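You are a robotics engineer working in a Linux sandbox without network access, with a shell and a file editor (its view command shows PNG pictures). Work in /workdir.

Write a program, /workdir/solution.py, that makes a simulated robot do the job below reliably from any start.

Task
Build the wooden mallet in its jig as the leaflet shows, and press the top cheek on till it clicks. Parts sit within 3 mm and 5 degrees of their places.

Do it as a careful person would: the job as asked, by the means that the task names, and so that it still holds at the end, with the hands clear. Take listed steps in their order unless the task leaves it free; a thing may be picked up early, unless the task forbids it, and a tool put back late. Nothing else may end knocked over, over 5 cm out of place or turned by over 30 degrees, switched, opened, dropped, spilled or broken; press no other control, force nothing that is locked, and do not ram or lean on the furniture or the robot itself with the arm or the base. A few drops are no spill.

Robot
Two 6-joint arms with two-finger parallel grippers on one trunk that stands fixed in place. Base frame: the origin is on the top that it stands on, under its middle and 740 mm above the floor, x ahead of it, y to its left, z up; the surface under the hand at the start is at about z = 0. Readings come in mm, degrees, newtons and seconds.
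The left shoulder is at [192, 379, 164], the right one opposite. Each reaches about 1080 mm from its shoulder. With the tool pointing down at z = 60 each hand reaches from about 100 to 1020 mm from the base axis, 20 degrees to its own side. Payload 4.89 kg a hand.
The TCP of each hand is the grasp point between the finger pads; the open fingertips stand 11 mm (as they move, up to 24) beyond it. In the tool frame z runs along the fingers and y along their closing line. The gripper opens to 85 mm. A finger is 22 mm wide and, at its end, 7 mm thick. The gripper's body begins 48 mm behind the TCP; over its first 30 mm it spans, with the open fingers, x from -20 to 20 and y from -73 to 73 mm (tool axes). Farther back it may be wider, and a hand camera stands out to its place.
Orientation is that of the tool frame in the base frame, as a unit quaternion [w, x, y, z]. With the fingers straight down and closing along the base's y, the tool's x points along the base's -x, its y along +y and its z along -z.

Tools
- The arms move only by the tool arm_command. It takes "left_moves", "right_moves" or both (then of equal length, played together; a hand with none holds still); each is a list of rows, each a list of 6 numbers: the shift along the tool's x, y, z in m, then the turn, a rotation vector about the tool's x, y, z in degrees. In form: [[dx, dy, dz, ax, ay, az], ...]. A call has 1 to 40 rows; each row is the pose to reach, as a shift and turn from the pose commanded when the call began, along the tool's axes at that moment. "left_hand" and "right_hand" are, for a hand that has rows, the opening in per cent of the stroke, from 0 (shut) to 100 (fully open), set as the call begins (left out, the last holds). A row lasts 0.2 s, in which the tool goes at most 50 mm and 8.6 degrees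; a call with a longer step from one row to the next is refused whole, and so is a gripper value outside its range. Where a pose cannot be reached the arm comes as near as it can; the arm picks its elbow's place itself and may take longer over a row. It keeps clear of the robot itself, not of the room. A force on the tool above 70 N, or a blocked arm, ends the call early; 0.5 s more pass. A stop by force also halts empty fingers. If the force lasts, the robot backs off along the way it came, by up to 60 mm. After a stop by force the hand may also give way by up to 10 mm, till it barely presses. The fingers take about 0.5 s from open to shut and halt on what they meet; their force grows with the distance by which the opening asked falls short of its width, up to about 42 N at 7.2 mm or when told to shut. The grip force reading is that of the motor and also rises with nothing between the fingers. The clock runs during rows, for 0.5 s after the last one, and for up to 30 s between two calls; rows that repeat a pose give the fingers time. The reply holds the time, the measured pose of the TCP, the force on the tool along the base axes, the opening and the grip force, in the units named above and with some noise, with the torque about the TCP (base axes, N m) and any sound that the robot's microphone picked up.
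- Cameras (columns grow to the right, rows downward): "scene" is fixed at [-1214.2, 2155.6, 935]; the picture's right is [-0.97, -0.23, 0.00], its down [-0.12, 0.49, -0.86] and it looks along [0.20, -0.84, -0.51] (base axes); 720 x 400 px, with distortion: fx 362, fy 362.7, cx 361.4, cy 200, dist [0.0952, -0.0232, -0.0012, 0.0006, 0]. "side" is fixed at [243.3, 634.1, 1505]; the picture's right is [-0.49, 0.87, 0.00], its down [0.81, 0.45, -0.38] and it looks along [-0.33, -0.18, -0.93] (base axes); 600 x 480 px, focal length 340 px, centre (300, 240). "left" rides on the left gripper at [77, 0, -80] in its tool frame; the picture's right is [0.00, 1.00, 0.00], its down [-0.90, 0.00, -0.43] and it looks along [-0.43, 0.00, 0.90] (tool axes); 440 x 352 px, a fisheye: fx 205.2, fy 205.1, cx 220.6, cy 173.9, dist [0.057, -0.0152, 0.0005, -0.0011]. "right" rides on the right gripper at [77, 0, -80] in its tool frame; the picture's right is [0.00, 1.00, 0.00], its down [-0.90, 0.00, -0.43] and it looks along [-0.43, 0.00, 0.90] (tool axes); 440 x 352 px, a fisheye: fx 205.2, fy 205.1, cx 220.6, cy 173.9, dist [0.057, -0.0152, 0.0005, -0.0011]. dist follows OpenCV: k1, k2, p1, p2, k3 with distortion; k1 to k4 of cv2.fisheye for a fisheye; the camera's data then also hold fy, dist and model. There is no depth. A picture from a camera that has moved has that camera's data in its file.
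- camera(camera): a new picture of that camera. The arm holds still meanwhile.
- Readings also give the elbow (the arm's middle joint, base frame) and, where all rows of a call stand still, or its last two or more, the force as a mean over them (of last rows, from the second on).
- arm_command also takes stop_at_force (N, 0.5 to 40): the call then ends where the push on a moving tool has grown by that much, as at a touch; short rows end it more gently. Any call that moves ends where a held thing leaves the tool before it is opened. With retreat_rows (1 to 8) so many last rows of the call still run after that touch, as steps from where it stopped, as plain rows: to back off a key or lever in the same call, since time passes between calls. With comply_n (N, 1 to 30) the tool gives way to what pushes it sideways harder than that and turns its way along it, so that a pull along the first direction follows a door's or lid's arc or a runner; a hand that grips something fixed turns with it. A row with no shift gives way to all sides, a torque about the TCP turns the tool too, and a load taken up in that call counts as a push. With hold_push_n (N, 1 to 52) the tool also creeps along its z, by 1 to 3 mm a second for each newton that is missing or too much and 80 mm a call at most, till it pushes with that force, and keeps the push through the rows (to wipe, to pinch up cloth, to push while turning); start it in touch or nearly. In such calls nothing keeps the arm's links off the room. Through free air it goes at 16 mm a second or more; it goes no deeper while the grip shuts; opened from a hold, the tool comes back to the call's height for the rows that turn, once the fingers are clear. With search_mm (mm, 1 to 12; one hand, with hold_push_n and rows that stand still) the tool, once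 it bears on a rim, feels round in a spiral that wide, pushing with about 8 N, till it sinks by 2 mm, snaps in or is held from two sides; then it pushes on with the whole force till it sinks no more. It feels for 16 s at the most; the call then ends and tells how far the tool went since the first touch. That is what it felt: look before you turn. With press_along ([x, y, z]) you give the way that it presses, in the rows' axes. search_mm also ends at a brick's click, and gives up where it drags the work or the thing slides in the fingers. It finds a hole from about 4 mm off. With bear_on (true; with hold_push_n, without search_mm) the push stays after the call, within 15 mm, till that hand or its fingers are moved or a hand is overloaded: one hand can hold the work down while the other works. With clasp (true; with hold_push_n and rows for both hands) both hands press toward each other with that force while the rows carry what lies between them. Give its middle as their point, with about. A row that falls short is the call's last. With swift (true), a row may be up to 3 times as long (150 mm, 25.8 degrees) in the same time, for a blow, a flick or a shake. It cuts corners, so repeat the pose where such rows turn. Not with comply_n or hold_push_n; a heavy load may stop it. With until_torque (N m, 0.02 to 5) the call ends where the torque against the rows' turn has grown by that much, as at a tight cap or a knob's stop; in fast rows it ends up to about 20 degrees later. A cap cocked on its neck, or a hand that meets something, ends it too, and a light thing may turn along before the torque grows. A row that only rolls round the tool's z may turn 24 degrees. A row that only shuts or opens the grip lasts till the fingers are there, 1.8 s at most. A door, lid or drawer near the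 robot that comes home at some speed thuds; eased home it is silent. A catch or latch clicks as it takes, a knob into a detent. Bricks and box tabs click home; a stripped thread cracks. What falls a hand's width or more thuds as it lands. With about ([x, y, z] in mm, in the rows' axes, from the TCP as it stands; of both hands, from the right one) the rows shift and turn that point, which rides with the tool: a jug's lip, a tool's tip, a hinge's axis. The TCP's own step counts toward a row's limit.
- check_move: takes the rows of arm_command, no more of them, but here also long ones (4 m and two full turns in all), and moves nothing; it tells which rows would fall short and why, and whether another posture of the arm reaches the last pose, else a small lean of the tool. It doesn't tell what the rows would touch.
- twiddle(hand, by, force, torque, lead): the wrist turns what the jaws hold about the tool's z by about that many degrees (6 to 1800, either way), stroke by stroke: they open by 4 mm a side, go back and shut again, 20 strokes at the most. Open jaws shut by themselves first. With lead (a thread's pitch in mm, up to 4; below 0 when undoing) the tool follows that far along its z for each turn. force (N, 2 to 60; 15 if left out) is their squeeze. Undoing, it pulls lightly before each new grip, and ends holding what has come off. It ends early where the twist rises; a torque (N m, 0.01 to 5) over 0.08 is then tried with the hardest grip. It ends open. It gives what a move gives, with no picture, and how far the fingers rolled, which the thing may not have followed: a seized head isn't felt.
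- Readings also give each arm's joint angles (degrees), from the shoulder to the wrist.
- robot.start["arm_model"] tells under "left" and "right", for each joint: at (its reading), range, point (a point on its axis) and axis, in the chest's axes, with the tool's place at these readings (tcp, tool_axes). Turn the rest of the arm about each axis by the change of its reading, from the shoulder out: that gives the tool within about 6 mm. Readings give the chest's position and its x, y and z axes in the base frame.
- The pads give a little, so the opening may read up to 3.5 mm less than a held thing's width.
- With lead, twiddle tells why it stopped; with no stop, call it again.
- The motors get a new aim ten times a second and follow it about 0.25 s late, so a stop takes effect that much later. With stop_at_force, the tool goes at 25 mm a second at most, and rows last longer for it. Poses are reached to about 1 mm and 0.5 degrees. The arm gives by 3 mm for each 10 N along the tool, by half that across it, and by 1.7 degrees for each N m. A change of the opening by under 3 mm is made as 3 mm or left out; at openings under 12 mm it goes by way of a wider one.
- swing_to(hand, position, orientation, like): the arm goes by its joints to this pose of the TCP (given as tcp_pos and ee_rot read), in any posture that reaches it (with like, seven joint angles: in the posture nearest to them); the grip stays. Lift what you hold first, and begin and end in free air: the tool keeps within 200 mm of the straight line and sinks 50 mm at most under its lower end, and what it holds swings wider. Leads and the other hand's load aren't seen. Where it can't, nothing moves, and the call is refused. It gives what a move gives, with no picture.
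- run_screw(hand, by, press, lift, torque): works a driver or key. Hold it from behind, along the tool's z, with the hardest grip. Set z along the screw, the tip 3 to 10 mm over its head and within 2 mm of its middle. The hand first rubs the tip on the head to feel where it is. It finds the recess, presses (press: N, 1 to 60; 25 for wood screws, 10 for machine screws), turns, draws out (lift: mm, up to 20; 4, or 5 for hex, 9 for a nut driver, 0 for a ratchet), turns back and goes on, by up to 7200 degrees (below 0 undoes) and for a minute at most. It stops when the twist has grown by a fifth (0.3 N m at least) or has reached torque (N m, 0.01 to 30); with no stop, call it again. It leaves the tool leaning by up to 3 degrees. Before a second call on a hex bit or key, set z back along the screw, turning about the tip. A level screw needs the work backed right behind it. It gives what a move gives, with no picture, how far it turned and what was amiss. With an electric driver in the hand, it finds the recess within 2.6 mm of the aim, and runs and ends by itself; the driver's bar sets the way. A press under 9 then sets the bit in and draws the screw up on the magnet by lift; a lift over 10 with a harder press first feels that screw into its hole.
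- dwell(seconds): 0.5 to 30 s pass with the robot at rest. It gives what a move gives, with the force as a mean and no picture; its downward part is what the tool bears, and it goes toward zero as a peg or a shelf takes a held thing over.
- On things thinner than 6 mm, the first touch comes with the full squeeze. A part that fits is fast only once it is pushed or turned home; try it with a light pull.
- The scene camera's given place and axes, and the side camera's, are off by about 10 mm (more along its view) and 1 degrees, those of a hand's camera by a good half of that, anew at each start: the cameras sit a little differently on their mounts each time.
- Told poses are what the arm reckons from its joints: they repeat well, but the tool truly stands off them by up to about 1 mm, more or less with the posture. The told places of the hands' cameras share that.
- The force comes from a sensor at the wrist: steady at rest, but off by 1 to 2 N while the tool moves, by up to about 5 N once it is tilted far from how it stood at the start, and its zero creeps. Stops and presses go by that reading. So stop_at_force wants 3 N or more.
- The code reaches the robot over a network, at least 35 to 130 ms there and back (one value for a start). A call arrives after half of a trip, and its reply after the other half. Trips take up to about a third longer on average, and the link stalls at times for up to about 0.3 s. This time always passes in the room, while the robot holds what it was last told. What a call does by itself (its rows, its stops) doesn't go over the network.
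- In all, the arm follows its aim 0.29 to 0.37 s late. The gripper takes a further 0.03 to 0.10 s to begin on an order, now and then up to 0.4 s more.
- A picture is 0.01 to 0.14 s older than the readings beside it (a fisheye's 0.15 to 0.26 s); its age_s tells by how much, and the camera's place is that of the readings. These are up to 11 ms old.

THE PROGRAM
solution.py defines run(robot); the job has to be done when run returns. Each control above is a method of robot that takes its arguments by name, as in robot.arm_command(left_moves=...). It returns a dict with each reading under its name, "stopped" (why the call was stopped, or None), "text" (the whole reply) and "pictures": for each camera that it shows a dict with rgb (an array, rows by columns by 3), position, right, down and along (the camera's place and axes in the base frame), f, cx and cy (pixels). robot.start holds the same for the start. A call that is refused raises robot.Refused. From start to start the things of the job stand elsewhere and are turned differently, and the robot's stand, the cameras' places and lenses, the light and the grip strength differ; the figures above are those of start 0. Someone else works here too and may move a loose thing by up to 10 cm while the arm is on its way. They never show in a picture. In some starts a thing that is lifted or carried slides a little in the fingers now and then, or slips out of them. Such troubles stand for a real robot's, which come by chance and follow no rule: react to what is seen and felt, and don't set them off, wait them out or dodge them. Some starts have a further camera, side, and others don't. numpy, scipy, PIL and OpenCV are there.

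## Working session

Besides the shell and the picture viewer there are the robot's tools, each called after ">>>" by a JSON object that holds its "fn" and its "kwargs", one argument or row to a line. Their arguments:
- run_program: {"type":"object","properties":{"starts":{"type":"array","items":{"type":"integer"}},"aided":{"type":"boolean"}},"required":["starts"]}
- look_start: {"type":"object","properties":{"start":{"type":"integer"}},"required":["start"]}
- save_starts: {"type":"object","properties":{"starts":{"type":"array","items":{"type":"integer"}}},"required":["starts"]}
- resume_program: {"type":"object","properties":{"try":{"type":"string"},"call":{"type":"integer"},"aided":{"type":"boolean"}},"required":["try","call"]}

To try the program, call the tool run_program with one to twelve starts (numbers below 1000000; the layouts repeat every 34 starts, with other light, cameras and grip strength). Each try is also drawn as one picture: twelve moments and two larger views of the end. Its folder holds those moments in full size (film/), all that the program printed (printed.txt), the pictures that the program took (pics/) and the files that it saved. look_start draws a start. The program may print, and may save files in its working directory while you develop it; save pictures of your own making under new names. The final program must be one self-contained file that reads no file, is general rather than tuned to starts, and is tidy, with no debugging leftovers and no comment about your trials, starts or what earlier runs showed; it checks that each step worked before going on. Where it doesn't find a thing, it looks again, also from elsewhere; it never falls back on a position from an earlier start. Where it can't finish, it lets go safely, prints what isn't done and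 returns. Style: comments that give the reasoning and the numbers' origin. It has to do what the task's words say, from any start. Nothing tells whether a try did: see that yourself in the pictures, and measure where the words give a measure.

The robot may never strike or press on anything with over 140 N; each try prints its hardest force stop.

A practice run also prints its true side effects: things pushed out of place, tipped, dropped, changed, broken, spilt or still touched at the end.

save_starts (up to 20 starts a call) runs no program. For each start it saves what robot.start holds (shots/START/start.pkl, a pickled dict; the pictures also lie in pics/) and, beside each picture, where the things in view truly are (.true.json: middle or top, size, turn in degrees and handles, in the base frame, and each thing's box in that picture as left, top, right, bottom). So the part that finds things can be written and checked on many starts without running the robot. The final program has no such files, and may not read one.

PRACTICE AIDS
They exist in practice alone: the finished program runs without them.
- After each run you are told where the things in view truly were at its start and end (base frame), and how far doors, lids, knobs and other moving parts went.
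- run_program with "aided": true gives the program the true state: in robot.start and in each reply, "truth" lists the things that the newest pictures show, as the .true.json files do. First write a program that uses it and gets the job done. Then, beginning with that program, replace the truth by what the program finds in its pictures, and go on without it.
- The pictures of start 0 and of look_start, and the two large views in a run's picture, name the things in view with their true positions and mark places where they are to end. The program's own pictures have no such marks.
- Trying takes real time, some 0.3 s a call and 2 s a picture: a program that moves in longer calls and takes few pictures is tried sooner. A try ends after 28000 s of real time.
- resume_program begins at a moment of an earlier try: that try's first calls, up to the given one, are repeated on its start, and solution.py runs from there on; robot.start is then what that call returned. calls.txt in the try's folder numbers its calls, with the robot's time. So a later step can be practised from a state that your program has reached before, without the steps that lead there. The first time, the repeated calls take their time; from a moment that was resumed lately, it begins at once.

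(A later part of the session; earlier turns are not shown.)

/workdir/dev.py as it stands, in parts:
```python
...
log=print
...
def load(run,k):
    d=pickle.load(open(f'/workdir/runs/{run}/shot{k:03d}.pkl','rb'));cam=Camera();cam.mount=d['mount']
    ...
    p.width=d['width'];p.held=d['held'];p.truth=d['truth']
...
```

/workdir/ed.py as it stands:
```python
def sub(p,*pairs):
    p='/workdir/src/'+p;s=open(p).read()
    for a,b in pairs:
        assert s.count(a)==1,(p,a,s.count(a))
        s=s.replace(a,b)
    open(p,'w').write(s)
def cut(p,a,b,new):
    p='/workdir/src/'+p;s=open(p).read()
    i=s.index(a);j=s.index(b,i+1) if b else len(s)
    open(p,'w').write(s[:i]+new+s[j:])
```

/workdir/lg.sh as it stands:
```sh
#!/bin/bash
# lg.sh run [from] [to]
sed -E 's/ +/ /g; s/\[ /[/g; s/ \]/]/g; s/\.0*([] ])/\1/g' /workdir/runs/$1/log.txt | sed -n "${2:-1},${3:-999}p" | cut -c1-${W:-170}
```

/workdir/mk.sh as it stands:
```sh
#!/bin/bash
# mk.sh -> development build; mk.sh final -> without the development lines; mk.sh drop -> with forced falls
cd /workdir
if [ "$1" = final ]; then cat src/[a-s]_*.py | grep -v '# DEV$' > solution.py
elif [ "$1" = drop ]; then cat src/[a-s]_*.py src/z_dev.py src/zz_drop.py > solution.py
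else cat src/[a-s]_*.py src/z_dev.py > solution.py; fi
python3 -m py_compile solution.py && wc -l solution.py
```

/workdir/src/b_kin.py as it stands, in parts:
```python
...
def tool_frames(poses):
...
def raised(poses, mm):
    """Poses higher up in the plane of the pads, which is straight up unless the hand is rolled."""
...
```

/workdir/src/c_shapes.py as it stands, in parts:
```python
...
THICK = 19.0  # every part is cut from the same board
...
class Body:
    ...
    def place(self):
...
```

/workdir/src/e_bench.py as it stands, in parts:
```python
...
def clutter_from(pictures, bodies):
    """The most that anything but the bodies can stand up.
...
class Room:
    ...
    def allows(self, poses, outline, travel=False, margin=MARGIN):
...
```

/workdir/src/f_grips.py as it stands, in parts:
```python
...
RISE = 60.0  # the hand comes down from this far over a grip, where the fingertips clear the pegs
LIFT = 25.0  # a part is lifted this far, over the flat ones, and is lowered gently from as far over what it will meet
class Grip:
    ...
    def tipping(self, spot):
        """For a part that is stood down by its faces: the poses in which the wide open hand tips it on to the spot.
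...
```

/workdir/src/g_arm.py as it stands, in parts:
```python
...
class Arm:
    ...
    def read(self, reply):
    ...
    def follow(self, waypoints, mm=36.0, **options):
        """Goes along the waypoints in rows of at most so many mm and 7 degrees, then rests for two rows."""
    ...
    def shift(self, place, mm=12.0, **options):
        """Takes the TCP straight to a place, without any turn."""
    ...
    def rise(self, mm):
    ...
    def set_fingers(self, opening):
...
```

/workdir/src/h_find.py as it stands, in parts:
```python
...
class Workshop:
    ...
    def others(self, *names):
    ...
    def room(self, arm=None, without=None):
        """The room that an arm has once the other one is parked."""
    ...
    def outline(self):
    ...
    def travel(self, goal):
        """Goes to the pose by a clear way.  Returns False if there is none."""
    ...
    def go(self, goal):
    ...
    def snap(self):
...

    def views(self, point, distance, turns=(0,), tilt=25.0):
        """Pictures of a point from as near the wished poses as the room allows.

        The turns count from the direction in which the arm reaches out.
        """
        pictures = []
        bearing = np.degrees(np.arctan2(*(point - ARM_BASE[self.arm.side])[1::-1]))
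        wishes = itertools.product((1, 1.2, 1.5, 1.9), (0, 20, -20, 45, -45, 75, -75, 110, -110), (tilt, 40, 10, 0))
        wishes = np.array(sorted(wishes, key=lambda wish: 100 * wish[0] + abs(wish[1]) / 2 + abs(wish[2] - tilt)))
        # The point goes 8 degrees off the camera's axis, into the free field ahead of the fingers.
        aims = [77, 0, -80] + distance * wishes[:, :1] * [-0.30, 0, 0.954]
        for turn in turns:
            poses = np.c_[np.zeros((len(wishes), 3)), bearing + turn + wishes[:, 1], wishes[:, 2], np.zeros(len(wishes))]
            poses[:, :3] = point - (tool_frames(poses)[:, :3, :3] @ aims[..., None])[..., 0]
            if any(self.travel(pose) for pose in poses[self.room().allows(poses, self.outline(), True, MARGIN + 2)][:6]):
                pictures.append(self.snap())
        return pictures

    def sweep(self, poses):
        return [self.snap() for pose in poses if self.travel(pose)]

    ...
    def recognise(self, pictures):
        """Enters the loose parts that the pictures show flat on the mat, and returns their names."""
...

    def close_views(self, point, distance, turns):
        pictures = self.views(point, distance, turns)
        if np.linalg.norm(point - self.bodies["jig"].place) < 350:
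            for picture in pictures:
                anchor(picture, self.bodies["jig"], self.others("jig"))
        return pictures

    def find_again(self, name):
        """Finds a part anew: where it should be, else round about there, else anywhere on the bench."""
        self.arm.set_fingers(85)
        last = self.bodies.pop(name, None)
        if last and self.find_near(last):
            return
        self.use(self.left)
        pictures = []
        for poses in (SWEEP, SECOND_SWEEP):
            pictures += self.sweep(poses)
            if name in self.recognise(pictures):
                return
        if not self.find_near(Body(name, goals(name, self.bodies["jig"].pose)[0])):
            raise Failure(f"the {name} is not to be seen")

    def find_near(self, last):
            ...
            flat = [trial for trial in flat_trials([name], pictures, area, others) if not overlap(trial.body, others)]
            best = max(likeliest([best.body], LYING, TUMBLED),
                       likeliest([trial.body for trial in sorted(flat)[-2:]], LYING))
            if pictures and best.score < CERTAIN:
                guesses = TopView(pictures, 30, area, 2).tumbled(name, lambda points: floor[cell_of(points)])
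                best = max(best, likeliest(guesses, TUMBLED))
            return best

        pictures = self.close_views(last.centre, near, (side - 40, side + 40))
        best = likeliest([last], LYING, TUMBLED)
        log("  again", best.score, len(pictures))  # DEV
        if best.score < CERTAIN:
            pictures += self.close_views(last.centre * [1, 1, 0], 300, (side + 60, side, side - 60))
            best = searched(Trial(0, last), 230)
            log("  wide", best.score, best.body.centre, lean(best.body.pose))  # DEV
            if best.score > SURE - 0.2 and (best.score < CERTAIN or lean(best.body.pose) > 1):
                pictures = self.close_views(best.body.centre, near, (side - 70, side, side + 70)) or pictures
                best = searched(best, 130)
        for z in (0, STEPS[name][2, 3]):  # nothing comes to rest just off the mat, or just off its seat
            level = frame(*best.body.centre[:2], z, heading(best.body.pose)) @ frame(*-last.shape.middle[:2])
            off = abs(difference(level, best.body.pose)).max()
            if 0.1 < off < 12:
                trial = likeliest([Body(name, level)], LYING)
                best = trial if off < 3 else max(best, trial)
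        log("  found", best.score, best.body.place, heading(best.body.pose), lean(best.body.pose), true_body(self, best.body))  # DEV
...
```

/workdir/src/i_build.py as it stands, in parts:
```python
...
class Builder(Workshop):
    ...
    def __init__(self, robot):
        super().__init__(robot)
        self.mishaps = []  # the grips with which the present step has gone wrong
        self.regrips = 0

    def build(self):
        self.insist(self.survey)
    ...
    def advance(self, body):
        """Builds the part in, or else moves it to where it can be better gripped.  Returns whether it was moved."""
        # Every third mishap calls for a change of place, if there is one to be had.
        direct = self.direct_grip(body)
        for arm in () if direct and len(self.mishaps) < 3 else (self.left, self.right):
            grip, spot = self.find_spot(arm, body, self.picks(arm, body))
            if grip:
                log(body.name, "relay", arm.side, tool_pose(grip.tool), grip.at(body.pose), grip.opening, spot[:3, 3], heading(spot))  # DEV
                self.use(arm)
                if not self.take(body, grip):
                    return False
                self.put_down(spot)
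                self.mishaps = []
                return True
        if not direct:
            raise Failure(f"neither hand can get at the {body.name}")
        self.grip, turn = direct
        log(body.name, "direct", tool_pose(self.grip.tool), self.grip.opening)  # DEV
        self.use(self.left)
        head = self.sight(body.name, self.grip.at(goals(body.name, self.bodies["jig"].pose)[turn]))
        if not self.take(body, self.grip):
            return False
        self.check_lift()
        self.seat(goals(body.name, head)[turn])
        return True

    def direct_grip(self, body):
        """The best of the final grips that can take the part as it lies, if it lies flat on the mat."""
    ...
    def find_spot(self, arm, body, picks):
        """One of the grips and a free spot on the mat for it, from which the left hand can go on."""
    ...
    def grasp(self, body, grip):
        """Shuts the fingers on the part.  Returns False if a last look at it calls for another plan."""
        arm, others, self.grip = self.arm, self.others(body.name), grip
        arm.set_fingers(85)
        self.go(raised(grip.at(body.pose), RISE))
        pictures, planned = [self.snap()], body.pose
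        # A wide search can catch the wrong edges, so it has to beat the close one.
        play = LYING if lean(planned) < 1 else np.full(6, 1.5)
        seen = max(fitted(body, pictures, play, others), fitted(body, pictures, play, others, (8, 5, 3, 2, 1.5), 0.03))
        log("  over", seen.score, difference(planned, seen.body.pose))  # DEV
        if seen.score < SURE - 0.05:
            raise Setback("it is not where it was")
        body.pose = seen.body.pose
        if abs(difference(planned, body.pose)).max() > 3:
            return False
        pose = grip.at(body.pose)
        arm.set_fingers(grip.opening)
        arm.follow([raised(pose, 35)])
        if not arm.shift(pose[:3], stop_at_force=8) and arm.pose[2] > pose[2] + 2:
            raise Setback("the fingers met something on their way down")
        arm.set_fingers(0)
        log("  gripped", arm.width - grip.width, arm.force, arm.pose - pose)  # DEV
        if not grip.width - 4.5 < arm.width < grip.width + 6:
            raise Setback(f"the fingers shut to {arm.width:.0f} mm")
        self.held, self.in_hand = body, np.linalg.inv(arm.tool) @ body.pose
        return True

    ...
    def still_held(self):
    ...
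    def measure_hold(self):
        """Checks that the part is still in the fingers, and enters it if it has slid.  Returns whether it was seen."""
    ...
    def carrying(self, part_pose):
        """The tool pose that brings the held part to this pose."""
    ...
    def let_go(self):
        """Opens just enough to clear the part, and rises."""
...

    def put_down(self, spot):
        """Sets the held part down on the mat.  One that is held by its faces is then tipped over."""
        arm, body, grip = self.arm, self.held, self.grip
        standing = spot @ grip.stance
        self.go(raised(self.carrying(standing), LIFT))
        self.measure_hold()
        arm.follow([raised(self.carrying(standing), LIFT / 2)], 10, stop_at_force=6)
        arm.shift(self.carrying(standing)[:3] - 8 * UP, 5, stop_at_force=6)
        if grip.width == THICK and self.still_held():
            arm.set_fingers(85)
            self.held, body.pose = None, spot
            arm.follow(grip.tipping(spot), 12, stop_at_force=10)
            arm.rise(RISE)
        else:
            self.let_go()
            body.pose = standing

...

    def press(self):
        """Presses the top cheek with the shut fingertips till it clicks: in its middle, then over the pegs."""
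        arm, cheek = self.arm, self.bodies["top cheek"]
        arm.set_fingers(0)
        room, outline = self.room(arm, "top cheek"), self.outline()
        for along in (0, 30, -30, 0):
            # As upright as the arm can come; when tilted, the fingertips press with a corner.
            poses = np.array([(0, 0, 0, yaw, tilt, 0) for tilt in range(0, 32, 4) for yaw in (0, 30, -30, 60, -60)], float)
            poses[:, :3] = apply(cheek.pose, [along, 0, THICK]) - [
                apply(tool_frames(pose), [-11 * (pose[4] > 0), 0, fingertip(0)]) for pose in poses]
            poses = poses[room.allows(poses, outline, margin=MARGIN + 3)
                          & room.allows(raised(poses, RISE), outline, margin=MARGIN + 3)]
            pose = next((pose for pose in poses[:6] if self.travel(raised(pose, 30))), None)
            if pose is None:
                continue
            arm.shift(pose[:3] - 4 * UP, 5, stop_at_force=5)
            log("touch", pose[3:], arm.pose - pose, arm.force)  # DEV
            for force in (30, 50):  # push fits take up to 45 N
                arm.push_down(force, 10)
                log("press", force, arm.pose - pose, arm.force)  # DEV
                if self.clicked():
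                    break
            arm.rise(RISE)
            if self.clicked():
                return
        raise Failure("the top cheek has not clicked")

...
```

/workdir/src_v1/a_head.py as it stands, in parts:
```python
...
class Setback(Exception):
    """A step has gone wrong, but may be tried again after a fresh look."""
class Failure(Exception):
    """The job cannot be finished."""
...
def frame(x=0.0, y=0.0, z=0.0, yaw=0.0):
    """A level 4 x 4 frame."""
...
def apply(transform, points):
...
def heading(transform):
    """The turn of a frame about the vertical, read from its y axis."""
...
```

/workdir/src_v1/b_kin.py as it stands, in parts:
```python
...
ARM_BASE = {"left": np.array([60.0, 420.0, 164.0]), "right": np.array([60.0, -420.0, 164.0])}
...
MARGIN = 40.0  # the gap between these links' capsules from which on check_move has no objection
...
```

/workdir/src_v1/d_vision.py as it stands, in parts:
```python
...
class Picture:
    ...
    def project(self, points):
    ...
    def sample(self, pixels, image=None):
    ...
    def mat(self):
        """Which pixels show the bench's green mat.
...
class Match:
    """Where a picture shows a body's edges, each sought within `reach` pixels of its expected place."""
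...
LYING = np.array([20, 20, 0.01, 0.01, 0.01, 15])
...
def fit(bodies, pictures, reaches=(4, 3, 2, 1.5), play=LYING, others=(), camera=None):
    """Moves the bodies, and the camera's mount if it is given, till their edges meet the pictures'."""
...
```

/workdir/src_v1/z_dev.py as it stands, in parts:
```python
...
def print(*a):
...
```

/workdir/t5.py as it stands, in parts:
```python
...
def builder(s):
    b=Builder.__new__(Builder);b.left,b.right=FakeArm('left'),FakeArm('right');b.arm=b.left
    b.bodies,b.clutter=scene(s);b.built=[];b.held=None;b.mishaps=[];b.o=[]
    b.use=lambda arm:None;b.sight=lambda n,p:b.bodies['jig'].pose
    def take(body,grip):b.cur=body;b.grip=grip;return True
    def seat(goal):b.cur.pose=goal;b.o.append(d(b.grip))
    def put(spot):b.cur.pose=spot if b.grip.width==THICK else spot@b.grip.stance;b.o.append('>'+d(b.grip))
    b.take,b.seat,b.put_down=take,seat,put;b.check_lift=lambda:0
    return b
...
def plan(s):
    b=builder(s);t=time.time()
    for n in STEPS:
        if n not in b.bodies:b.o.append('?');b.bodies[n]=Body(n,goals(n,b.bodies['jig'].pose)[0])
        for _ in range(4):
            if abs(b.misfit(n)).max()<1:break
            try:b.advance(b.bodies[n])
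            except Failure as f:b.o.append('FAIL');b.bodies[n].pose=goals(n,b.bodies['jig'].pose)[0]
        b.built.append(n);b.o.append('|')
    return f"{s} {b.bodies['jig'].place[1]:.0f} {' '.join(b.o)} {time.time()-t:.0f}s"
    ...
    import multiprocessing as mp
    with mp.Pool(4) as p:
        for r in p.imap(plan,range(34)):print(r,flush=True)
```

```bash
cd /workdir; cat > /tmp/e.py <<'E'
from ed import *
cut('i_build.py','    def put_down','    def press','''    def lower_to(self, part_pose):
        """Brings the held part to this pose, and feels for what it comes to rest on."""
        self.go(raised(self.carrying(part_pose), LIFT))
        self.measure_hold()
        self.arm.follow([raised(self.carrying(part_pose), LIFT / 2)], 10, stop_at_force=6)
        self.arm.shift(raised(self.carrying(part_pose), -8)[:3], 5, stop_at_force=6)

    def put_down(self, spot):
        """Sets the held part down on the mat.  One that is held by its faces is then tipped over."""
        arm, body, grip = self.arm, self.held, self.grip
        self.lower_to(spot @ grip.stance)
        if grip.width == THICK and self.still_held():
            arm.set_fingers(85)
            self.held, body.pose = None, spot
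            arm.follow(grip.tipping(spot), 12, stop_at_force=10)
            arm.rise(RISE)
        else:
            self.let_go()
            body.pose = spot @ grip.stance

    def put_aside(self):
        """Sets the held part down where it can be taken afresh, or else where it came from."""
        grip, spot = self.find_spot(self.arm, self.held, [self.grip])
        if grip:
            self.put_down(spot)
        else:
            self.lower_to(self.taken_from)
            self.let_go()

''')
sub('i_build.py',('''        if not direct:
            raise Failure(f"neither hand can get at the {body.name}")
''','''        if not direct:
            self.doubts += 1
            raise Setback("neither hand can get at it")
'''),
('''        self.held, self.in_hand = body, np.linalg.inv(arm.tool) @ body.pose
        return True''','''        self.held, self.in_hand, self.taken_from = body, np.linalg.inv(arm.tool) @ body.pose, body.pose
        return True'''),
("        self.regrips = 0\n","        self.regrips = 0\n        self.taken_from = None  # where the held part lay\n"),
("        # Every third mishap calls for a change of place, if there is one to be had.\n        direct = self.direct_grip(body)\n","        direct = self.direct_grip(body)\n        # After three mishaps the part is tried from another place, if there is one to be had.\n"))
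sub('h_find.py',('''            if name in self.recognise(pictures):
                return
''','''            if name in self.recognise(pictures):
                self.clutter = np.minimum(self.clutter, clutter_from(pictures, self.others()))
                return
'''))
E
./py /tmp/e.py; ./mk.sh; sed -i 's/b.check_lift=lambda:0/b.check_lift=lambda:0;b.doubts=0/; s/except Failure as f/except (Failure,Setback) as f/; s/mp.Pool(4)/mp.Pool(2)/' t5.py; time ./py t5.py
```

```text
1856 solution.py
0 565 t15 | t15 | t15 | t30 | t15 | 3s
1 465 t15 | t15 | t20 | t25 | t15 | 3s
2 565 t15 | t15 | t15 | t30 | t15 | 3s
3 465 t15 | t15 | t20 | t25 | t15 | 3s
4 565 t15 | t15 | t15 | t30 | t36 | 3s
5 565 t36 | t15 | t15 | t30 | t15 | 3s
6 565 >t15S t15 | t15 | t15 | t30 | t15 | 4s
7 265 t15 | t15 | t25 | t25 | t15 | 3s
8 465 t15 | t15 | t20 | t25 | t15 | 3s
9 265 t15 | >t36S t25 | t15 | t25 | t15 | 3s
10 565 t15 | t15 | t15 | t30 | >t0 t20 | 5s
11 415 t15 | t15 | t20 | t25 | t15 | 3s
12 365 t15 | t15 | t20 | t25 | t15 | 3s
13 565 t15 | t15 | t15 | t30 | t15 | 3s
14 565 t15 | t8 | FAIL | t30 | t15 | 3s
15 565 >t-15S t15 | t15 | t15 | t30 | t8 | 5s
16 465 t15 | t8 | t20 | t25 | t15 | 3s
17 515 t15 | t20 | t20 | t25 | t15 | 3s
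18 565 >t15S t8 | t15 | t15 | t30 | t15 | 4s
19 565 t15 | t15 | >t30 t15 | t30 | t0 | 4s
20 265 t36 | t15 | t15 | t25 | t15 | 3s
21 365 t25 | t15 | t20 | t25 | t15 | 3s
22 565 t15 | t15 | t15 | t30 | t25 | 4s
23 565 t15 | t15 | >t25 t15 | t30 | t15 | 4s
24 415 t15 | t15 | t20 | t25 | t15 | 3s
25 515 t15 | t15 | t20 | >t25S t25 | t15 | 4s
26 565 t15 | t15 | >t15S t15 | t30 | >t-8 t20 | 6s
27 565 t15 | t15 | t15 | t30 | t8 | 3s
28 565 t15 | t15 | t15 | t30 | t15 | 3s
29 565 t8 | >t15S t15 | t15 | t30 | t15 | 4s
30 565 t0 | t15 | FAIL | t30 | t15 | 4s
31 565 t15 | t15 | t15 | t30 | t15 | 3s
32 465 t15 | t0 | t20 | t25 | t15 | 3s
33 565 >t15S t15 | t15 | t15 | t30 | t15 | 4s
real	1m2.656s
user	2m1.145s
sys	0m0.847s
```

>>> {"fn": "run_program", "kwargs": {
  "starts": [34,35,41,42,46,47,50,51,52,54,55,57],
  "aided": true
}}

```text
start 34: the program ran to its end; ended at 352 s after 184 calls; force stops 0; side effects: none; picture: runs/018_start34/film.png
truly, at the start (base frame, mm): pegged mallet cheek middle [215.0, 729.0, 25.0], turned -34.0 degrees; mallet core block middle [373.0, 687.0, 10.0], turned -104.0 degrees; mallet core block middle [428.0, 239.0, 10.0], turned -117.0 degrees; mallet handle middle [441.0, 454.0, 9.0], turned -81.0 degrees; smooth mallet cheek middle [181.0, 176.0, 10.0], turned 1.0 degrees; spindle knob middle [290.0, -245.0, 166.0], turned -90.0 degrees; new sanding sleeve middle [260.0, 75.0, 38.0], turned -90.0 degrees; drum washer middle [290.0, -245.0, 149.0], turned -90.0 degrees; sander leaflet middle [599.0, -245.0, 133.0], turned -90.0 degrees; worn sanding sleeve middle [290.0, -245.0, 106.0], turned -90.0 degrees; spindle sanding machine middle [291.0, -245.0, 85.0], turned -90.0 degrees; mallet leaflet middle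 [601.0, 365.0, 133.0], turned -90.0 degrees
truly, at the end (base frame, mm): pegged mallet cheek middle [272.0, 565.0, 37.0], turned -90.0 degrees; mallet core block middle [311.0, 565.0, 41.0], turned -90.0 degrees; mallet core block middle [233.0, 565.0, 41.0], turned -90.0 degrees; mallet handle middle [272.0, 451.0, 40.0], turned -90.0 degrees; smooth mallet cheek middle [272.0, 565.0, 60.0], turned 90.0 degrees; spindle knob middle [290.0, -245.0, 166.0], turned -90.0 degrees; drum washer middle [290.0, -245.0, 149.0], turned -90.0 degrees; worn sanding sleeve middle [290.0, -245.0, 106.0], turned -90.0 degrees; sander leaflet middle [599.0, -245.0, 133.0], turned -90.0 degrees; mallet leaflet middle [601.0, 365.0, 133.0], turned -90.0 degrees; spindle sanding machine middle [291.0, -245.0, 85.0], turned -90.0 degrees
Not done: the handle is not in its place.  Parts not built in: none.

start 35: the program ran to its end; ended at 347 s after 192 calls; force stops 0; side effects: none; picture: runs/018_start35/film.png
truly, at the start (base frame, mm): pegged mallet cheek middle [237.0, 599.0, 25.0], turned -119.0 degrees; mallet core block middle [362.0, 707.0, 10.0], turned 86.0 degrees; mallet core block middle [391.0, 183.0, 10.0], turned -105.0 degrees; mallet handle middle [403.0, 415.0, 9.0], turned -79.0 degrees; smooth mallet cheek middle [242.0, 107.0, 10.0], turned 39.0 degrees; mallet leaflet middle [609.0, 438.0, 133.0], turned -98.0 degrees; new sanding sleeve middle [260.0, -25.0, 38.0], turned -90.0 degrees; spindle knob middle [290.0, -345.0, 166.0], turned -90.0 degrees; drum washer middle [290.0, -345.0, 149.0], turned -90.0 degrees
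truly, at the end (base frame, mm): pegged mallet cheek middle [273.0, 465.0, 37.0], turned -90.0 degrees; mallet core block middle [312.0, 465.0, 41.0], turned -90.0 degrees; mallet core block middle [233.0, 464.0, 41.0], turned -90.0 degrees; mallet handle middle [272.0, 352.0, 40.0], turned -90.0 degrees; smooth mallet cheek middle [273.0, 465.0, 60.0], turned -90.0 degrees; spindle knob middle [290.0, -345.0, 166.0], turned -90.0 degrees; drum washer middle [290.0, -345.0, 149.0], turned -90.0 degrees; mallet leaflet middle [609.0, 438.0, 133.0], turned -98.0 degrees; worn sanding sleeve middle [290.0, -345.0, 106.0], turned -90.0 degrees; sander leaflet middle [599.0, -345.0, 133.0], turned -90.0 degrees; spindle sanding machine middle [291.0, -345.0, 85.0], turned -90.0 degrees
The mallet is built, and its top cheek has clicked.

start 41: the program ran to its end; ended at 346 s after 189 calls; force stops 0; side effects: none; picture: runs/018_start41/film.png
truly, at the start (base frame, mm): pegged mallet cheek middle [284.0, 414.0, 25.0], turned -32.0 degrees; mallet core block middle [405.0, 451.0, 10.0], turned 107.0 degrees; mallet core block middle [350.0, -46.0, 10.0], turned -92.0 degrees; mallet handle middle [408.0, 236.0, 9.0], turned -92.0 degrees; smooth mallet cheek middle [197.0, -91.0, 10.0], turned 121.0 degrees; mallet leaflet middle [599.0, 263.0, 133.0], turned -84.0 degrees; new sanding sleeve middle [260.0, -225.0, 38.0], turned -90.0 degrees
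truly, at the end (base frame, mm): pegged mallet cheek middle [273.0, 266.0, 37.0], turned -90.0 degrees; mallet core block middle [312.0, 266.0, 41.0], turned -90.0 degrees; mallet core block middle [234.0, 266.0, 41.0], turned -90.0 degrees; mallet handle middle [273.0, 151.0, 40.0], turned -90.0 degrees; smooth mallet cheek middle [273.0, 266.0, 60.0], turned 90.0 degrees; mallet leaflet middle [599.0, 263.0, 133.0], turned -84.0 degrees; spindle knob middle [290.0, -545.0, 166.0], turned -90.0 degrees; drum washer middle [290.0, -545.0, 149.0], turned -90.0 degrees; worn sanding sleeve middle [290.0, -545.0, 106.0], turned -90.0 degrees; new sanding sleeve middle [260.0, -225.0, 38.0], turned -90.0 degrees; sander leaflet middle [599.0, -545.0, 133.0], turned -90.0 degrees; spindle sanding machine middle [291.0, -545.0, 85.0], turned -90.0 degrees
The mallet is built, and its top cheek has clicked.

start 42: the program ran to its end; ended at 366 s after 204 calls; force stops 0; side effects: none; picture: runs/018_start42/film.png
truly, at the start (base frame, mm): pegged mallet cheek middle [181.0, 680.0, 25.0], turned 172.0 degrees; mallet core block middle [403.0, 591.0, 10.0], turned -11.0 degrees; mallet core block middle [404.0, 116.0, 10.0], turned -105.0 degrees; mallet handle middle [437.0, 387.0, 9.0], turned -93.0 degrees; smooth mallet cheek middle [276.0, 102.0, 10.0], turned -162.0 degrees; new sanding sleeve middle [260.0, -25.0, 38.0], turned -90.0 degrees; mallet leaflet middle [615.0, 318.0, 133.0], turned -87.0 degrees
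truly, at the end (base frame, mm): pegged mallet cheek middle [273.0, 465.0, 37.0], turned 90.0 degrees; mallet core block middle [312.0, 465.0, 41.0], turned -90.0 degrees; mallet core block middle [233.0, 465.0, 41.0], turned -90.0 degrees; mallet handle middle [272.0, 352.0, 40.0], turned -90.0 degrees; smooth mallet cheek middle [273.0, 465.0, 60.0], turned -90.0 degrees; spindle knob middle [290.0, -345.0, 166.0], turned -90.0 degrees; drum washer middle [290.0, -345.0, 149.0], turned -90.0 degrees; worn sanding sleeve middle [290.0, -345.0, 106.0], turned -90.0 degrees; sander leaflet middle [599.0, -345.0, 133.0], turned -90.0 degrees; mallet leaflet middle [615.0, 318.0, 133.0], turned -87.0 degrees; spindle sanding machine middle [291.0, -345.0, 85.0], turned -90.0 degrees
pegged cheek: it is not where it was
The mallet is built, and its top cheek has clicked.

start 46: the program ran to its end; ended at 466 s after 244 calls; force stops 0; side effects: none; picture: runs/018_start46/film.png
truly, at the start (base frame, mm): pegged mallet cheek middle [231.0, 587.0, 25.0], turned 30.0 degrees; mallet core block middle [354.0, 547.0, 10.0], turned -90.0 degrees; mallet core block middle [421.0, 2.0, 10.0], turned -115.0 degrees; mallet handle middle [421.0, 246.0, 9.0], turned 71.0 degrees; smooth mallet cheek middle [274.0, -5.0, 10.0], turned 68.0 degrees; mallet leaflet middle [627.0, 191.0, 133.0], turned -89.0 degrees; new sanding sleeve middle [260.0, -125.0, 38.0], turned -90.0 degrees
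truly, at the end (base frame, mm): pegged mallet cheek middle [273.0, 366.0, 37.0], turned -90.0 degrees; mallet core block middle [312.0, 366.0, 41.0], turned -90.0 degrees; mallet core block middle [233.0, 366.0, 41.0], turned -90.0 degrees; mallet handle middle [273.0, 252.0, 40.0], turned -90.0 degrees; smooth mallet cheek middle [273.0, 366.0, 60.0], turned 90.0 degrees; spindle knob middle [290.0, -445.0, 166.0], turned -90.0 degrees; drum washer middle [290.0, -445.0, 149.0], turned -90.0 degrees; worn sanding sleeve middle [290.0, -445.0, 106.0], turned -90.0 degrees; sander leaflet middle [599.0, -445.0, 133.0], turned -90.0 degrees; mallet leaflet middle [627.0, 191.0, 133.0], turned -89.0 degrees; spindle sanding machine middle [291.0, -445.0, 85.0], turned -90.0 degrees; new sanding sleeve middle [260.0, -125.0, 38.0], turned -90.0 degrees
far block: it is not where it was
near block: it has slid in the fingers, and is put back
The mallet is built, and its top cheek has clicked.

start 47: the program ran to its end; ended at 391 s after 208 calls; force stops 0; side effects: none; picture: runs/018_start47/film.png
truly, at the start (base frame, mm): pegged mallet cheek middle [258.0, 713.0, 25.0], turned 50.0 degrees; mallet core block middle [408.0, 641.0, 10.0], turned -18.0 degrees; mallet core block middle [299.0, 240.0, 10.0], turned -66.0 degrees; mallet handle middle [419.0, 439.0, 9.0], turned -92.0 degrees; smooth mallet cheek middle [134.0, 175.0, 10.0], turned 177.0 degrees; sander leaflet middle [599.0, -245.0, 133.0], turned -90.0 degrees; spindle knob middle [290.0, -245.0, 166.0], turned -90.0 degrees; new sanding sleeve middle [260.0, 75.0, 38.0], turned -90.0 degrees; drum washer middle [290.0, -245.0, 149.0], turned -90.0 degrees; worn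 sanding sleeve middle [290.0, -245.0, 106.0], turned -90.0 degrees
truly, at the end (base frame, mm): pegged mallet cheek middle [273.0, 566.0, 37.0], turned 90.0 degrees; mallet core block middle [312.0, 566.0, 41.0], turned -90.0 degrees; mallet handle middle [272.0, 452.0, 40.0], turned -91.0 degrees; smooth mallet cheek middle [273.0, 566.0, 60.0], turned -90.0 degrees; spindle knob middle [290.0, -245.0, 166.0], turned -90.0 degrees; drum washer middle [290.0, -245.0, 149.0], turned -90.0 degrees; worn sanding sleeve middle [290.0, -245.0, 106.0], turned -90.0 degrees; sander leaflet middle [599.0, -245.0, 133.0], turned -90.0 degrees; mallet leaflet middle [572.0, 412.0, 133.0], turned -94.0 degrees; spindle sanding machine middle [291.0, -245.0, 85.0], turned -90.0 degrees
far block: it is not where it was
The mallet is built, and its top cheek has clicked.

start 50: the program ran to its end; ended at 368 s after 190 calls; force stops 0; side effects: none; picture: runs/018_start50/film.png
truly, at the start (base frame, mm): pegged mallet cheek middle [209.0, 628.0, 25.0], turned 170.0 degrees; mallet core block middle [489.0, 635.0, 10.0], turned 153.0 degrees; mallet core block middle [393.0, 86.0, 10.0], turned -96.0 degrees; mallet handle middle [401.0, 373.0, 9.0], turned -92.0 degrees; smooth mallet cheek middle [233.0, 109.0, 10.0], turned -23.0 degrees; new sanding sleeve middle [260.0, -25.0, 38.0], turned -90.0 degrees; mallet leaflet middle [573.0, 342.0, 133.0], turned -81.0 degrees
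truly, at the end (base frame, mm): pegged mallet cheek middle [273.0, 465.0, 37.0], turned 90.0 degrees; mallet core block middle [312.0, 465.0, 41.0], turned -90.0 degrees; mallet core block middle [233.0, 465.0, 41.0], turned -90.0 degrees; mallet handle middle [271.0, 352.0, 40.0], turned -90.0 degrees; smooth mallet cheek middle [273.0, 465.0, 60.0], turned -90.0 degrees; spindle knob middle [290.0, -345.0, 166.0], turned -90.0 degrees; drum washer middle [290.0, -345.0, 149.0], turned -90.0 degrees; worn sanding sleeve middle [290.0, -345.0, 106.0], turned -90.0 degrees; mallet leaflet middle [573.0, 342.0, 133.0], turned -81.0 degrees; sander leaflet middle [599.0, -345.0, 133.0], turned -90.0 degrees; spindle sanding machine middle [291.0, -345.0, 85.0], turned -90.0 degrees
The mallet is built, and its top cheek has clicked.

start 51: the program ran to its end; ended at 389 s after 214 calls; force stops 0; side effects: none; picture: runs/018_start51/film.png
truly, at the start (base frame, mm): pegged mallet cheek middle [273.0, 703.0, 25.0], turned 121.0 degrees; mallet core block middle [477.0, 573.0, 10.0], turned 17.0 degrees; mallet core block middle [412.0, 190.0, 10.0], turned -64.0 degrees; mallet handle middle [393.0, 406.0, 9.0], turned 90.0 degrees; smooth mallet cheek middle [221.0, 159.0, 10.0], turned 164.0 degrees; new sanding sleeve middle [260.0, 25.0, 38.0], turned -90.0 degrees; mallet leaflet middle [597.0, 303.0, 133.0], turned -83.0 degrees; spindle knob middle [290.0, -295.0, 166.0], turned -90.0 degrees; drum washer middle [290.0, -295.0, 149.0], turned -90.0 degrees; sander leaflet middle [599.0, -295.0, 133.0], turned -90.0 degrees; worn sanding sleeve middle [290.0, -295.0, 106.0], turned -90.0 degrees; spindle sanding machine middle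 [291.0, -295.0, 85.0], turned -90.0 degrees
truly, at the end (base frame, mm): pegged mallet cheek middle [273.0, 516.0, 37.0], turned 90.0 degrees; mallet core block middle [312.0, 515.0, 41.0], turned -90.0 degrees; mallet core block middle [234.0, 516.0, 41.0], turned -90.0 degrees; mallet handle middle [273.0, 402.0, 40.0], turned -90.0 degrees; smooth mallet cheek middle [273.0, 516.0, 60.0], turned 90.0 degrees; spindle knob middle [290.0, -295.0, 166.0], turned -90.0 degrees; drum washer middle [290.0, -295.0, 149.0], turned -90.0 degrees; worn sanding sleeve middle [290.0, -295.0, 106.0], turned -90.0 degrees; sander leaflet middle [599.0, -295.0, 133.0], turned -90.0 degrees; spindle sanding machine middle [291.0, -295.0, 85.0], turned -90.0 degrees; mallet leaflet middle [597.0, 303.0, 133.0], turned -83.0 degrees
handle: it is not where it was
The mallet is built, and its top cheek has clicked.

start 52: the program ran to its end; ended at 554 s after 292 calls; force stops 0; side effects: none; picture: runs/018_start52/film.png
truly, at the start (base frame, mm): pegged mallet cheek middle [88.0, 697.0, 25.0], turned -154.0 degrees; mallet core block middle [296.0, 841.0, 10.0], turned 88.0 degrees; mallet core block middle [322.0, 162.0, 10.0], turned -95.0 degrees; mallet handle middle [401.0, 542.0, 9.0], turned -94.0 degrees; smooth mallet cheek middle [84.0, 223.0, 10.0], turned 180.0 degrees; new sanding sleeve middle [260.0, 75.0, 38.0], turned -90.0 degrees; spindle knob middle [290.0, -245.0, 166.0], turned -90.0 degrees; drum washer middle [290.0, -245.0, 149.0], turned -90.0 degrees; worn sanding sleeve middle [290.0, -245.0, 106.0], turned -90.0 degrees; spindle sanding machine middle [291.0, -245.0, 85.0], turned -90.0 degrees; mallet leaflet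 middle [592.0, 363.0, 133.0], turned -97.0 degrees; sander leaflet middle [599.0, -245.0, 133.0], turned -90.0 degrees
truly, at the end (base frame, mm): pegged mallet cheek middle [273.0, 566.0, 37.0], turned -90.0 degrees; mallet core block middle [312.0, 565.0, 41.0], turned -90.0 degrees; mallet core block middle [233.0, 566.0, 41.0], turned -90.0 degrees; mallet handle middle [272.0, 451.0, 40.0], turned -90.0 degrees; smooth mallet cheek middle [273.0, 566.0, 60.0], turned -90.0 degrees; spindle knob middle [290.0, -245.0, 166.0], turned -90.0 degrees; drum washer middle [290.0, -245.0, 149.0], turned -90.0 degrees; worn sanding sleeve middle [290.0, -245.0, 106.0], turned -90.0 degrees; mallet leaflet middle [592.0, 363.0, 133.0], turned -97.0 degrees; sander leaflet middle [599.0, -245.0, 133.0], turned -90.0 degrees; spindle sanding machine middle [291.0, -245.0, 85.0], turned -90.0 degrees
handle: the arm did not get to its goal (stopped in row 6 (left hand): the held thing left the tool; the commanded pose is now the measured one)
top cheek: the arm did not get to its goal (stopped in row 6 (left hand): the held thing left the tool; the commanded pose is now the measured one)
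top cheek: the arm did not get to its goal (stopped in row 6 (left hand): the held thing left the tool; the commanded pose is now the measured one)
Not done: the handle is not in its place.  Parts not built in: none.

start 54: the program ran to its end; ended at 469 s after 256 calls; force stops 0; side effects: none; picture: runs/018_start54/film.png
truly, at the start (base frame, mm): pegged mallet cheek middle [121.0, 226.0, 25.0], turned 89.0 degrees; mallet core block middle [427.0, 354.0, 10.0], turned -44.0 degrees; mallet core block middle [406.0, -99.0, 10.0], turned -75.0 degrees; mallet handle middle [426.0, 133.0, 9.0], turned -105.0 degrees; smooth mallet cheek middle [196.0, -110.0, 10.0], turned 24.0 degrees; mallet leaflet middle [609.0, 221.0, 133.0], turned -86.0 degrees; new sanding sleeve middle [260.0, -225.0, 38.0], turned -90.0 degrees
truly, at the end (base frame, mm): pegged mallet cheek middle [273.0, 265.0, 37.0], turned 90.0 degrees; mallet core block middle [312.0, 265.0, 41.0], turned -90.0 degrees; mallet core block middle [234.0, 264.0, 41.0], turned -90.0 degrees; mallet handle middle [273.0, 152.0, 40.0], turned -90.0 degrees; smooth mallet cheek middle [273.0, 265.0, 60.0], turned 90.0 degrees; mallet leaflet middle [609.0, 221.0, 133.0], turned -86.0 degrees; spindle knob middle [290.0, -545.0, 166.0], turned -90.0 degrees; drum washer middle [290.0, -545.0, 149.0], turned -90.0 degrees; worn sanding sleeve middle [290.0, -545.0, 106.0], turned -90.0 degrees; new sanding sleeve middle [260.0, -225.0, 38.0], turned -90.0 degrees; sander leaflet middle [599.0, -545.0, 133.0], turned -90.0 degrees; spindle sanding machine middle [291.0, -545.0, 85.0], turned -90.0 degrees
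near block: it did not come up
handle: the arm did not get to its goal (stopped in row 5 (left hand): the held thing left the tool; the commanded pose is now the measured one)
The mallet is built, and its top cheek has clicked.

start 55: the program ran to its end; ended at 376 s after 213 calls; force stops 0; side effects: none; picture: runs/018_start55/film.png
truly, at the start (base frame, mm): pegged mallet cheek middle [239.0, 529.0, 25.0], turned 11.0 degrees; mallet core block middle [435.0, 498.0, 10.0], turned 82.0 degrees; mallet core block middle [412.0, 12.0, 10.0], turned -67.0 degrees; mallet handle middle [424.0, 237.0, 9.0], turned -83.0 degrees; smooth mallet cheek middle [180.0, 21.0, 10.0], turned -119.0 degrees; new sanding sleeve middle [260.0, -125.0, 38.0], turned -90.0 degrees; mallet leaflet middle [605.0, 233.0, 133.0], turned -83.0 degrees; label feeder middle [301.0, 1100.0, 38.0], turned -90.0 degrees
truly, at the end (base frame, mm): pegged mallet cheek middle [273.0, 366.0, 37.0], turned -90.0 degrees; mallet core block middle [312.0, 366.0, 41.0], turned -90.0 degrees; mallet core block middle [233.0, 366.0, 41.0], turned -90.0 degrees; mallet handle middle [272.0, 252.0, 40.0], turned -90.0 degrees; smooth mallet cheek middle [273.0, 366.0, 60.0], turned -90.0 degrees; spindle knob middle [290.0, -445.0, 166.0], turned -90.0 degrees; drum washer middle [290.0, -445.0, 149.0], turned -90.0 degrees; mallet leaflet middle [605.0, 233.0, 133.0], turned -83.0 degrees; worn sanding sleeve middle [290.0, -445.0, 106.0], turned -90.0 degrees; sander leaflet middle [599.0, -445.0, 133.0], turned -90.0 degrees; spindle sanding machine middle [291.0, -445.0, 85.0], turned -90.0 degrees; new sanding sleeve middle [260.0, -125.0, 38.0], turned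 -90.0 degrees
top cheek: it did not come up
The mallet is built, and its top cheek has clicked.

start 57: the program ran to its end; ended at 320 s after 186 calls; force stops 0; side effects: none; picture: runs/018_start57/film.png
truly, at the start (base frame, mm): pegged mallet cheek middle [108.0, 666.0, 25.0], turned -95.0 degrees; mallet core block middle [421.0, 762.0, 10.0], turned -110.0 degrees; mallet core block middle [465.0, 229.0, 10.0], turned -64.0 degrees; mallet handle middle [400.0, 438.0, 9.0], turned -83.0 degrees; smooth mallet cheek middle [214.0, 202.0, 10.0], turned -129.0 degrees; new sanding sleeve middle [260.0, 75.0, 38.0], turned -90.0 degrees; spindle knob middle [290.0, -245.0, 166.0], turned -90.0 degrees; drum washer middle [290.0, -245.0, 149.0], turned -90.0 degrees; sander leaflet middle [599.0, -245.0, 133.0], turned -90.0 degrees; worn sanding sleeve middle [290.0, -245.0, 106.0], turned -90.0 degrees; spindle sanding machine middle [291.0, -245.0, 85.0], turned -90.0 degrees
truly, at the end (base frame, mm): pegged mallet cheek middle [272.0, 566.0, 37.0], turned -90.0 degrees; mallet core block middle [312.0, 566.0, 41.0], turned -90.0 degrees; mallet core block middle [233.0, 566.0, 41.0], turned -90.0 degrees; mallet handle middle [272.0, 452.0, 40.0], turned -90.0 degrees; smooth mallet cheek middle [272.0, 566.0, 60.0], turned -90.0 degrees; spindle knob middle [290.0, -245.0, 166.0], turned -90.0 degrees; drum washer middle [290.0, -245.0, 149.0], turned -90.0 degrees; worn sanding sleeve middle [290.0, -245.0, 106.0], turned -90.0 degrees; sander leaflet middle [599.0, -245.0, 133.0], turned -90.0 degrees; spindle sanding machine middle [291.0, -245.0, 85.0], turned -90.0 degrees; mallet leaflet middle [635.0, 457.0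, 133.0], turned -89.0 degrees
The mallet is built, and its top cheek has clicked.
```

```bash
cd /workdir; W=200 ./lg.sh 018_start34 | tail -28; for s in 35 41 42 46 47 50 51 52 54 55 57; do echo $s; W=200 ./lg.sh 018_start$s | grep -B1 "misfit handle" | tail -n 8 | grep -v '^--' | paste - - | tail -3; done
```

```text
[43][44] again 0.8 2
 found 0.8 [271.85 451.3 31] 0.5 0 true [0.2 -0.3 -0.5] tilt 0
 misfit handle [-0.02 -0.99 0.01 -0.01 -0 0.51]
 misfit top cheek [-90.12 -388.62 -49.96 -0 -0.01 -88.76]
top cheek direct [3.41 0 25.17 -0 15 0] 72.0
[45] mark far block 0.8 [316.77 565 31] -0.05
 mark near block 0.86 [226.22 564.49 31] 0.01
[46] over 0.95 [0.56 -1.08 0 0 -0 -0.71]
 gripped 0 [-0.8 0.5 1.1] [-0.47 0.11 0.93 0.14 -0.05 -0.08]
[47] fresh 0.93 true [0.1 -0.1 0.5] tilt 0
[48] hold 0.96 [0.12 0.17 0.03 0.01 0.08 -0.02] true [-0.7 -0.1 0.6] tilt 0
 way [180 173 51 -89 15 -0] [248 282 99 -68 16 -0] [275 565 112 0 15 -0] [275 565 112 0 15 -0]
[49] hold 0.9 [-0.06 0.28 0.28 -0.1 0.71 -0.22] true [0.1 -0.3 0] tilt 0
[50] hold 0.87 [-0.11 -0.05 0 -0.05 0.05 -0.05] true [0.1 -0.3 0] tilt 0
 > 307.4 heard: snap
 down [0.36 -0.34 0.19] [-0.17 -0.14 -0.01]
[51][52] again 0.91 2
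 found 0.91 [271.22 564.1 50] 0.28 0 true [-0.2 -0.1 0.5] tilt 0
 misfit top cheek [-0.67 -1.19 0 -0.01 -0 0.29]
[53][54] again 0.81 2
 found 0.81 [271.83 451.7 31] 0.5 0 true [0.2 -0.7 -0.5] tilt 0
 misfit handle [-0.04 -0.59 0.01 -0.01 -0 0.51]
touch [30 4 0] [-0.69 -0.26 -0.01 0.15 0.11 0.16] [-0.7 0.4 1.7]
press 30 [-0.29 0.34 -0.51 0.04 -0.36 0.15] [-5.4 -6.5 28.9]
[55][56] again 0.81 2
 found 0.81 [272.76 454.04 40.71] -0.15 3.81 true [-0.7 -3.1 -10.1] tilt 0
 misfit handle [0.89 1.75 9.73 3.1 2.2 -0.08]
!! Not done: the handle is not in its place Parts not built in: none.
35
 found 0.85 [272.47 352.16 31] 0.47 0 true [-0.5 -0.2 -0.5] tilt 0	 misfit handle [0.15 0.26 0.01 -0.01 -0 0.47]
 found 0.87 [272.81 352.88 31] 0.33 0 true [-0.8 -0.9 -0.5] tilt 0	 misfit handle [0.49 0.97 0.01 -0.01 -0 0.33]
 found 0.87 [272.77 353 31] 0.3 0 true [-0.8 -1 -0.5] tilt 0	 misfit handle [0.46 1.09 0.01 -0.01 -0 0.3]
41
 found 0.86 [272.97 152.51 31] -0.13 0 true [0 -1.5 -0.5] tilt 0	 misfit handle [0.87 -0.55 0.01 -0.01 0 -0.17]
 found 0.88 [272.94 152.66 31] -0.07 0 true [0.1 -1.7 -0.5] tilt 0	 misfit handle [0.84 -0.4 0.01 -0.01 0 -0.11]
 found 0.86 [272.9 152.72 31] -0.06 0 true [0.1 -1.7 -0.5] tilt 0	 misfit handle [0.8 -0.34 0.01 -0.01 0 -0.1]
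42
 found 0.91 [272.5 352.28 31] -0.18 0 true [-0.5 -0.3 -0.5] tilt 0	 misfit handle [0.38 0.21 0.01 -0.01 -0 -0.19]
 found 0.91 [272.46 352.76 31] -0.17 0 true [-0.5 -0.8 -0.5] tilt 0	 misfit handle [0.34 0.69 0.01 -0.01 -0 -0.17]
 found 0.91 [272.46 352.85 31] -0.19 0 true [-0.5 -0.9 -0.5] tilt 0	 misfit handle [0.34 0.78 0.01 -0.01 -0 -0.2]
46
 found 0.83 [272.87 252.64 31] -0.21 0 true [0.1 -0.6 -0.5] tilt 0	 misfit handle [0.63 0 0.01 -0.01 -0 -0.18]
 found 0.79 [272.67 252.96 31] -0.06 0 true [0.3 -1 -0.5] tilt 0	 misfit handle [0.43 0.32 0.01 -0.01 -0 -0.03]
 found 0.82 [272.82 253.16 31] -0.11 0 true [0.2 -1.2 -0.5] tilt 0	 misfit handle [0.58 0.52 0.01 -0.01 -0 -0.08]
47
 found 0.92 [271.83 451.93 31] -0.44 0 true [0.2 0.1 -0.5] tilt 0	 misfit handle [-0.02 0.11 0.01 -0.01 -0 -0.41]
 found 0.92 [271.86 452.23 31] -0.43 0 true [0.1 -0.2 -0.5] tilt 0	 misfit handle [0 0.41 0.01 -0.01 -0 -0.4]
 found 0.92 [271.84 452.57 31] -0.45 0 true [0.2 -0.6 -0.5] tilt 0	 misfit handle [-0.01 0.75 0.01 -0.01 -0 -0.42]
50
 found 0.85 [271.33 352.08 31] -0.01 0 true [-0.3 -0.1 -0.5] tilt 0	 misfit handle [-1.46 -0.23 0.01 -0 -0 -0.03]
 found 0.88 [271.77 352.7 31] -0.23 0 true [-0.8 -0.7 -0.5] tilt 0	 misfit handle [-1.01 0.39 0.01 -0 -0 -0.25]
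 found 0.88 [271.75 352.77 31] -0.23 0 true [-0.8 -0.8 -0.5] tilt 0	 misfit handle [-1.03 0.46 0.01 -0 -0 -0.25]
51
 found 0.84 [273.94 402.29 31] 0.22 0 true [0.1 -0.3 -0.5] tilt 0	 misfit handle [1.76 0.02 0.01 -0 -0 0.24]
 found 0.84 [273.84 402.46 31] 0.35 0 true [-0.8 -0.5 -0.5] tilt 0	 misfit handle [1.67 0.19 0.01 -0 -0 0.37]
 found 0.85 [273.85 402.64 31] 0.3 0 true [-0.9 -0.6 -0.5] tilt 0	 misfit handle [1.67 0.37 0.01 -0 -0 0.32]
52
 found 0.82 [271.14 451.04 31] 0.11 0 true [-0.1 -0 -0.5] tilt 0	 misfit handle [-1.05 -0.73 0.01 -0 0 0.08]
 found 0.86 [271.36 451.71 31] 0.04 0 true [-0.4 -0.7 -0.5] tilt 0	 misfit handle [-0.83 -0.07 0.01 -0 0 0.01]
 found 0.82 [272.25 453.48 38.72] -0.56 3.02 true [-0.3 -2.4 -8.1] tilt 0	 misfit handle [0.07 1.71 7.73 2.41 1.82 -0.55]
54
 found 0.87 [273.67 151.58 31] 0.09 0 true [0.3 0.4 -0.5] tilt 0	 misfit handle [1.86 -0.1 0.01 -0 -0 0.16]
 found 0.9 [273.44 151.88 31] 0.24 0 true [-0.4 0.1 -0.5] tilt 0	 misfit handle [1.63 0.21 0.01 -0 -0 0.31]
 found 0.91 [273.49 151.96 31] 0.22 0 true [-0.5 0 -0.5] tilt 0	 misfit handle [1.69 0.28 0.01 -0 -0 0.29]
55
 found 0.86 [271.84 253.01 31] -0.08 0 true [0.2 -1 -0.5] tilt 0	 misfit handle [0.26 0.45 0.01 -0.01 -0 -0.04]
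 found 0.87 [271.89 253.39 31] -0.05 0 true [0.1 -1.4 -0.5] tilt 0	 misfit handle [0.3 0.83 0.01 -0.01 -0 -0.02]
 found 0.89 [272.19 253.4 31] -0.23 0 true [-0.2 -1.4 -0.5] tilt 0	 misfit handle [0.6 0.84 0.01 -0.01 -0 -0.2]
57
 found 0.81 [272.31 452.15 31] 0.57 0 true [0.7 -0.2 -0.5] tilt 0	 misfit handle [0.79 0.08 0.01 -0 -0 0.54]
 found 0.83 [272.04 452.68 31] 0.69 0 true [-0.1 -0.7 -0.5] tilt 0	 misfit handle [0.53 0.6 0.01 -0 -0 0.67]
 found 0.82 [272.21 452.91 31] 0.56 0 true [-0.2 -0.9 -0.5] tilt 0	 misfit handle [0.7 0.83 0.01 -0 -0 0.54]
```

```bash
cd /workdir; cat > /tmp/e.py <<'E'
from ed import *
cut('h_find.py','    def views','    def sweep','''    def views(self, point, distance, turns=(0,), tilts=(25,)):
        """Pictures of a point from as near the wished poses as the room allows.

        The turns count from the direction in which the arm reaches out.  At a tilt of 18 degrees the camera is
        right over the point; it takes other tilts to tell heights.
        """
        pictures = []
        bearing = np.degrees(np.arctan2(*(point - ARM_BASE[self.arm.side])[1::-1]))
        changes = itertools.product((1, 1.2, 1.5, 1.9), (0, 20, -20, 45, -45, 75, -75, 110, -110), (0, 15, -15, -25, 30))
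        changes = np.array(sorted(changes, key=lambda change: 100 * change[0] + abs(change[1]) / 2 + abs(change[2])))
        # The point goes 8 degrees off the camera's axis, into the free field ahead of the fingers.
        aims = [77, 0, -80] + distance * changes[:, :1] * [-0.30, 0, 0.954]
        for turn, tilt in zip(turns, itertools.cycle(tilts)):
            poses = np.zeros((len(changes), 6))
            poses[:, 3:5] = changes[:, 1:] + [bearing + turn, tilt]
            poses[:, :3] = point - (tool_frames(poses)[:, :3, :3] @ aims[..., None])[..., 0]
            if any(self.travel(pose) for pose in poses[self.room().allows(poses, self.outline(), True, MARGIN + 2)][:6]):
                pictures.append(self.snap())
        return pictures

''')
sub('h_find.py',('''    def close_views(self, point, distance, turns):
        pictures = self.views(point, distance, turns)''','''    def close_views(self, point, distance, turns, tilts):
        pictures = self.views(point, distance, turns, tilts)'''),
('(side - 40, side + 40))','(side - 25, side + 25), (2, 38))'),
('(side + 60, side, side - 60))','(side + 60, side, side - 60), (15, 35))'),
('(side - 70, side, side + 70)) or','(side - 60, side, side + 60), (-5, 40)) or'))
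E
./py /tmp/e.py; ./mk.sh; cat > /tmp/a.py <<'E'
from dev import *
import re
for r in sorted(glob.glob('runs/018_*')):
    run=r[5:];L=open(r+'/log.txt').read()
    ks=[int(k) for k in re.findall(r'\[(\d+)\]',L)]
    p,B=load(run,ks[-4]);_,B=load(run,ks[-1])
    h=B['handle'];h.pose=frame(*h.place[:2],31,heading(h.pose));o=[b for n,b in B.items() if n!='handle']
    fit([h],[p],(3,2,1.5),LYING,o);m=Match(p,h,o,2,True)
    f=m.found;P=m.points
    s=lambda q:np.median(m.offset[f&q]).round(2) if (f&q).any() else None
    print(run,'sides',[s((abs(P[:,1]-y)<25)&(abs(P[:,0])>10)) for y in (-120,-70,-20,30,70)],'ends',s(P[:,1]<-149),s(P[:,1]>149),p.sample(p.project(apply(h.pose,[[0,0,19]]))).round())
E
./py /tmp/a.py; grep -h -o '"name": "mallet handle"[^}]*' shots/0/pics/*.true.json | head -1 | cut -c1-250
```

```text
1858 solution.py
"name": "mallet handle", "centre": [441.0, 454.0, 9.0], "size": [300.0, 37.0, 19.0], "yaw": -81.0, "tilt": 0, "foot_top_z": [0.0, 19.0], "box": [0, 156, 77, 195]Traceback (most recent call last):
  File "/tmp/a.py", line 7, in <module>
    h=B['handle'];h.pose=frame(*h.place[:2],31,heading(h.pose));o=[b for n,b in B.items() if n!='handle']
      ~^^^^^^^^^^
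KeyError: 'handle'
```

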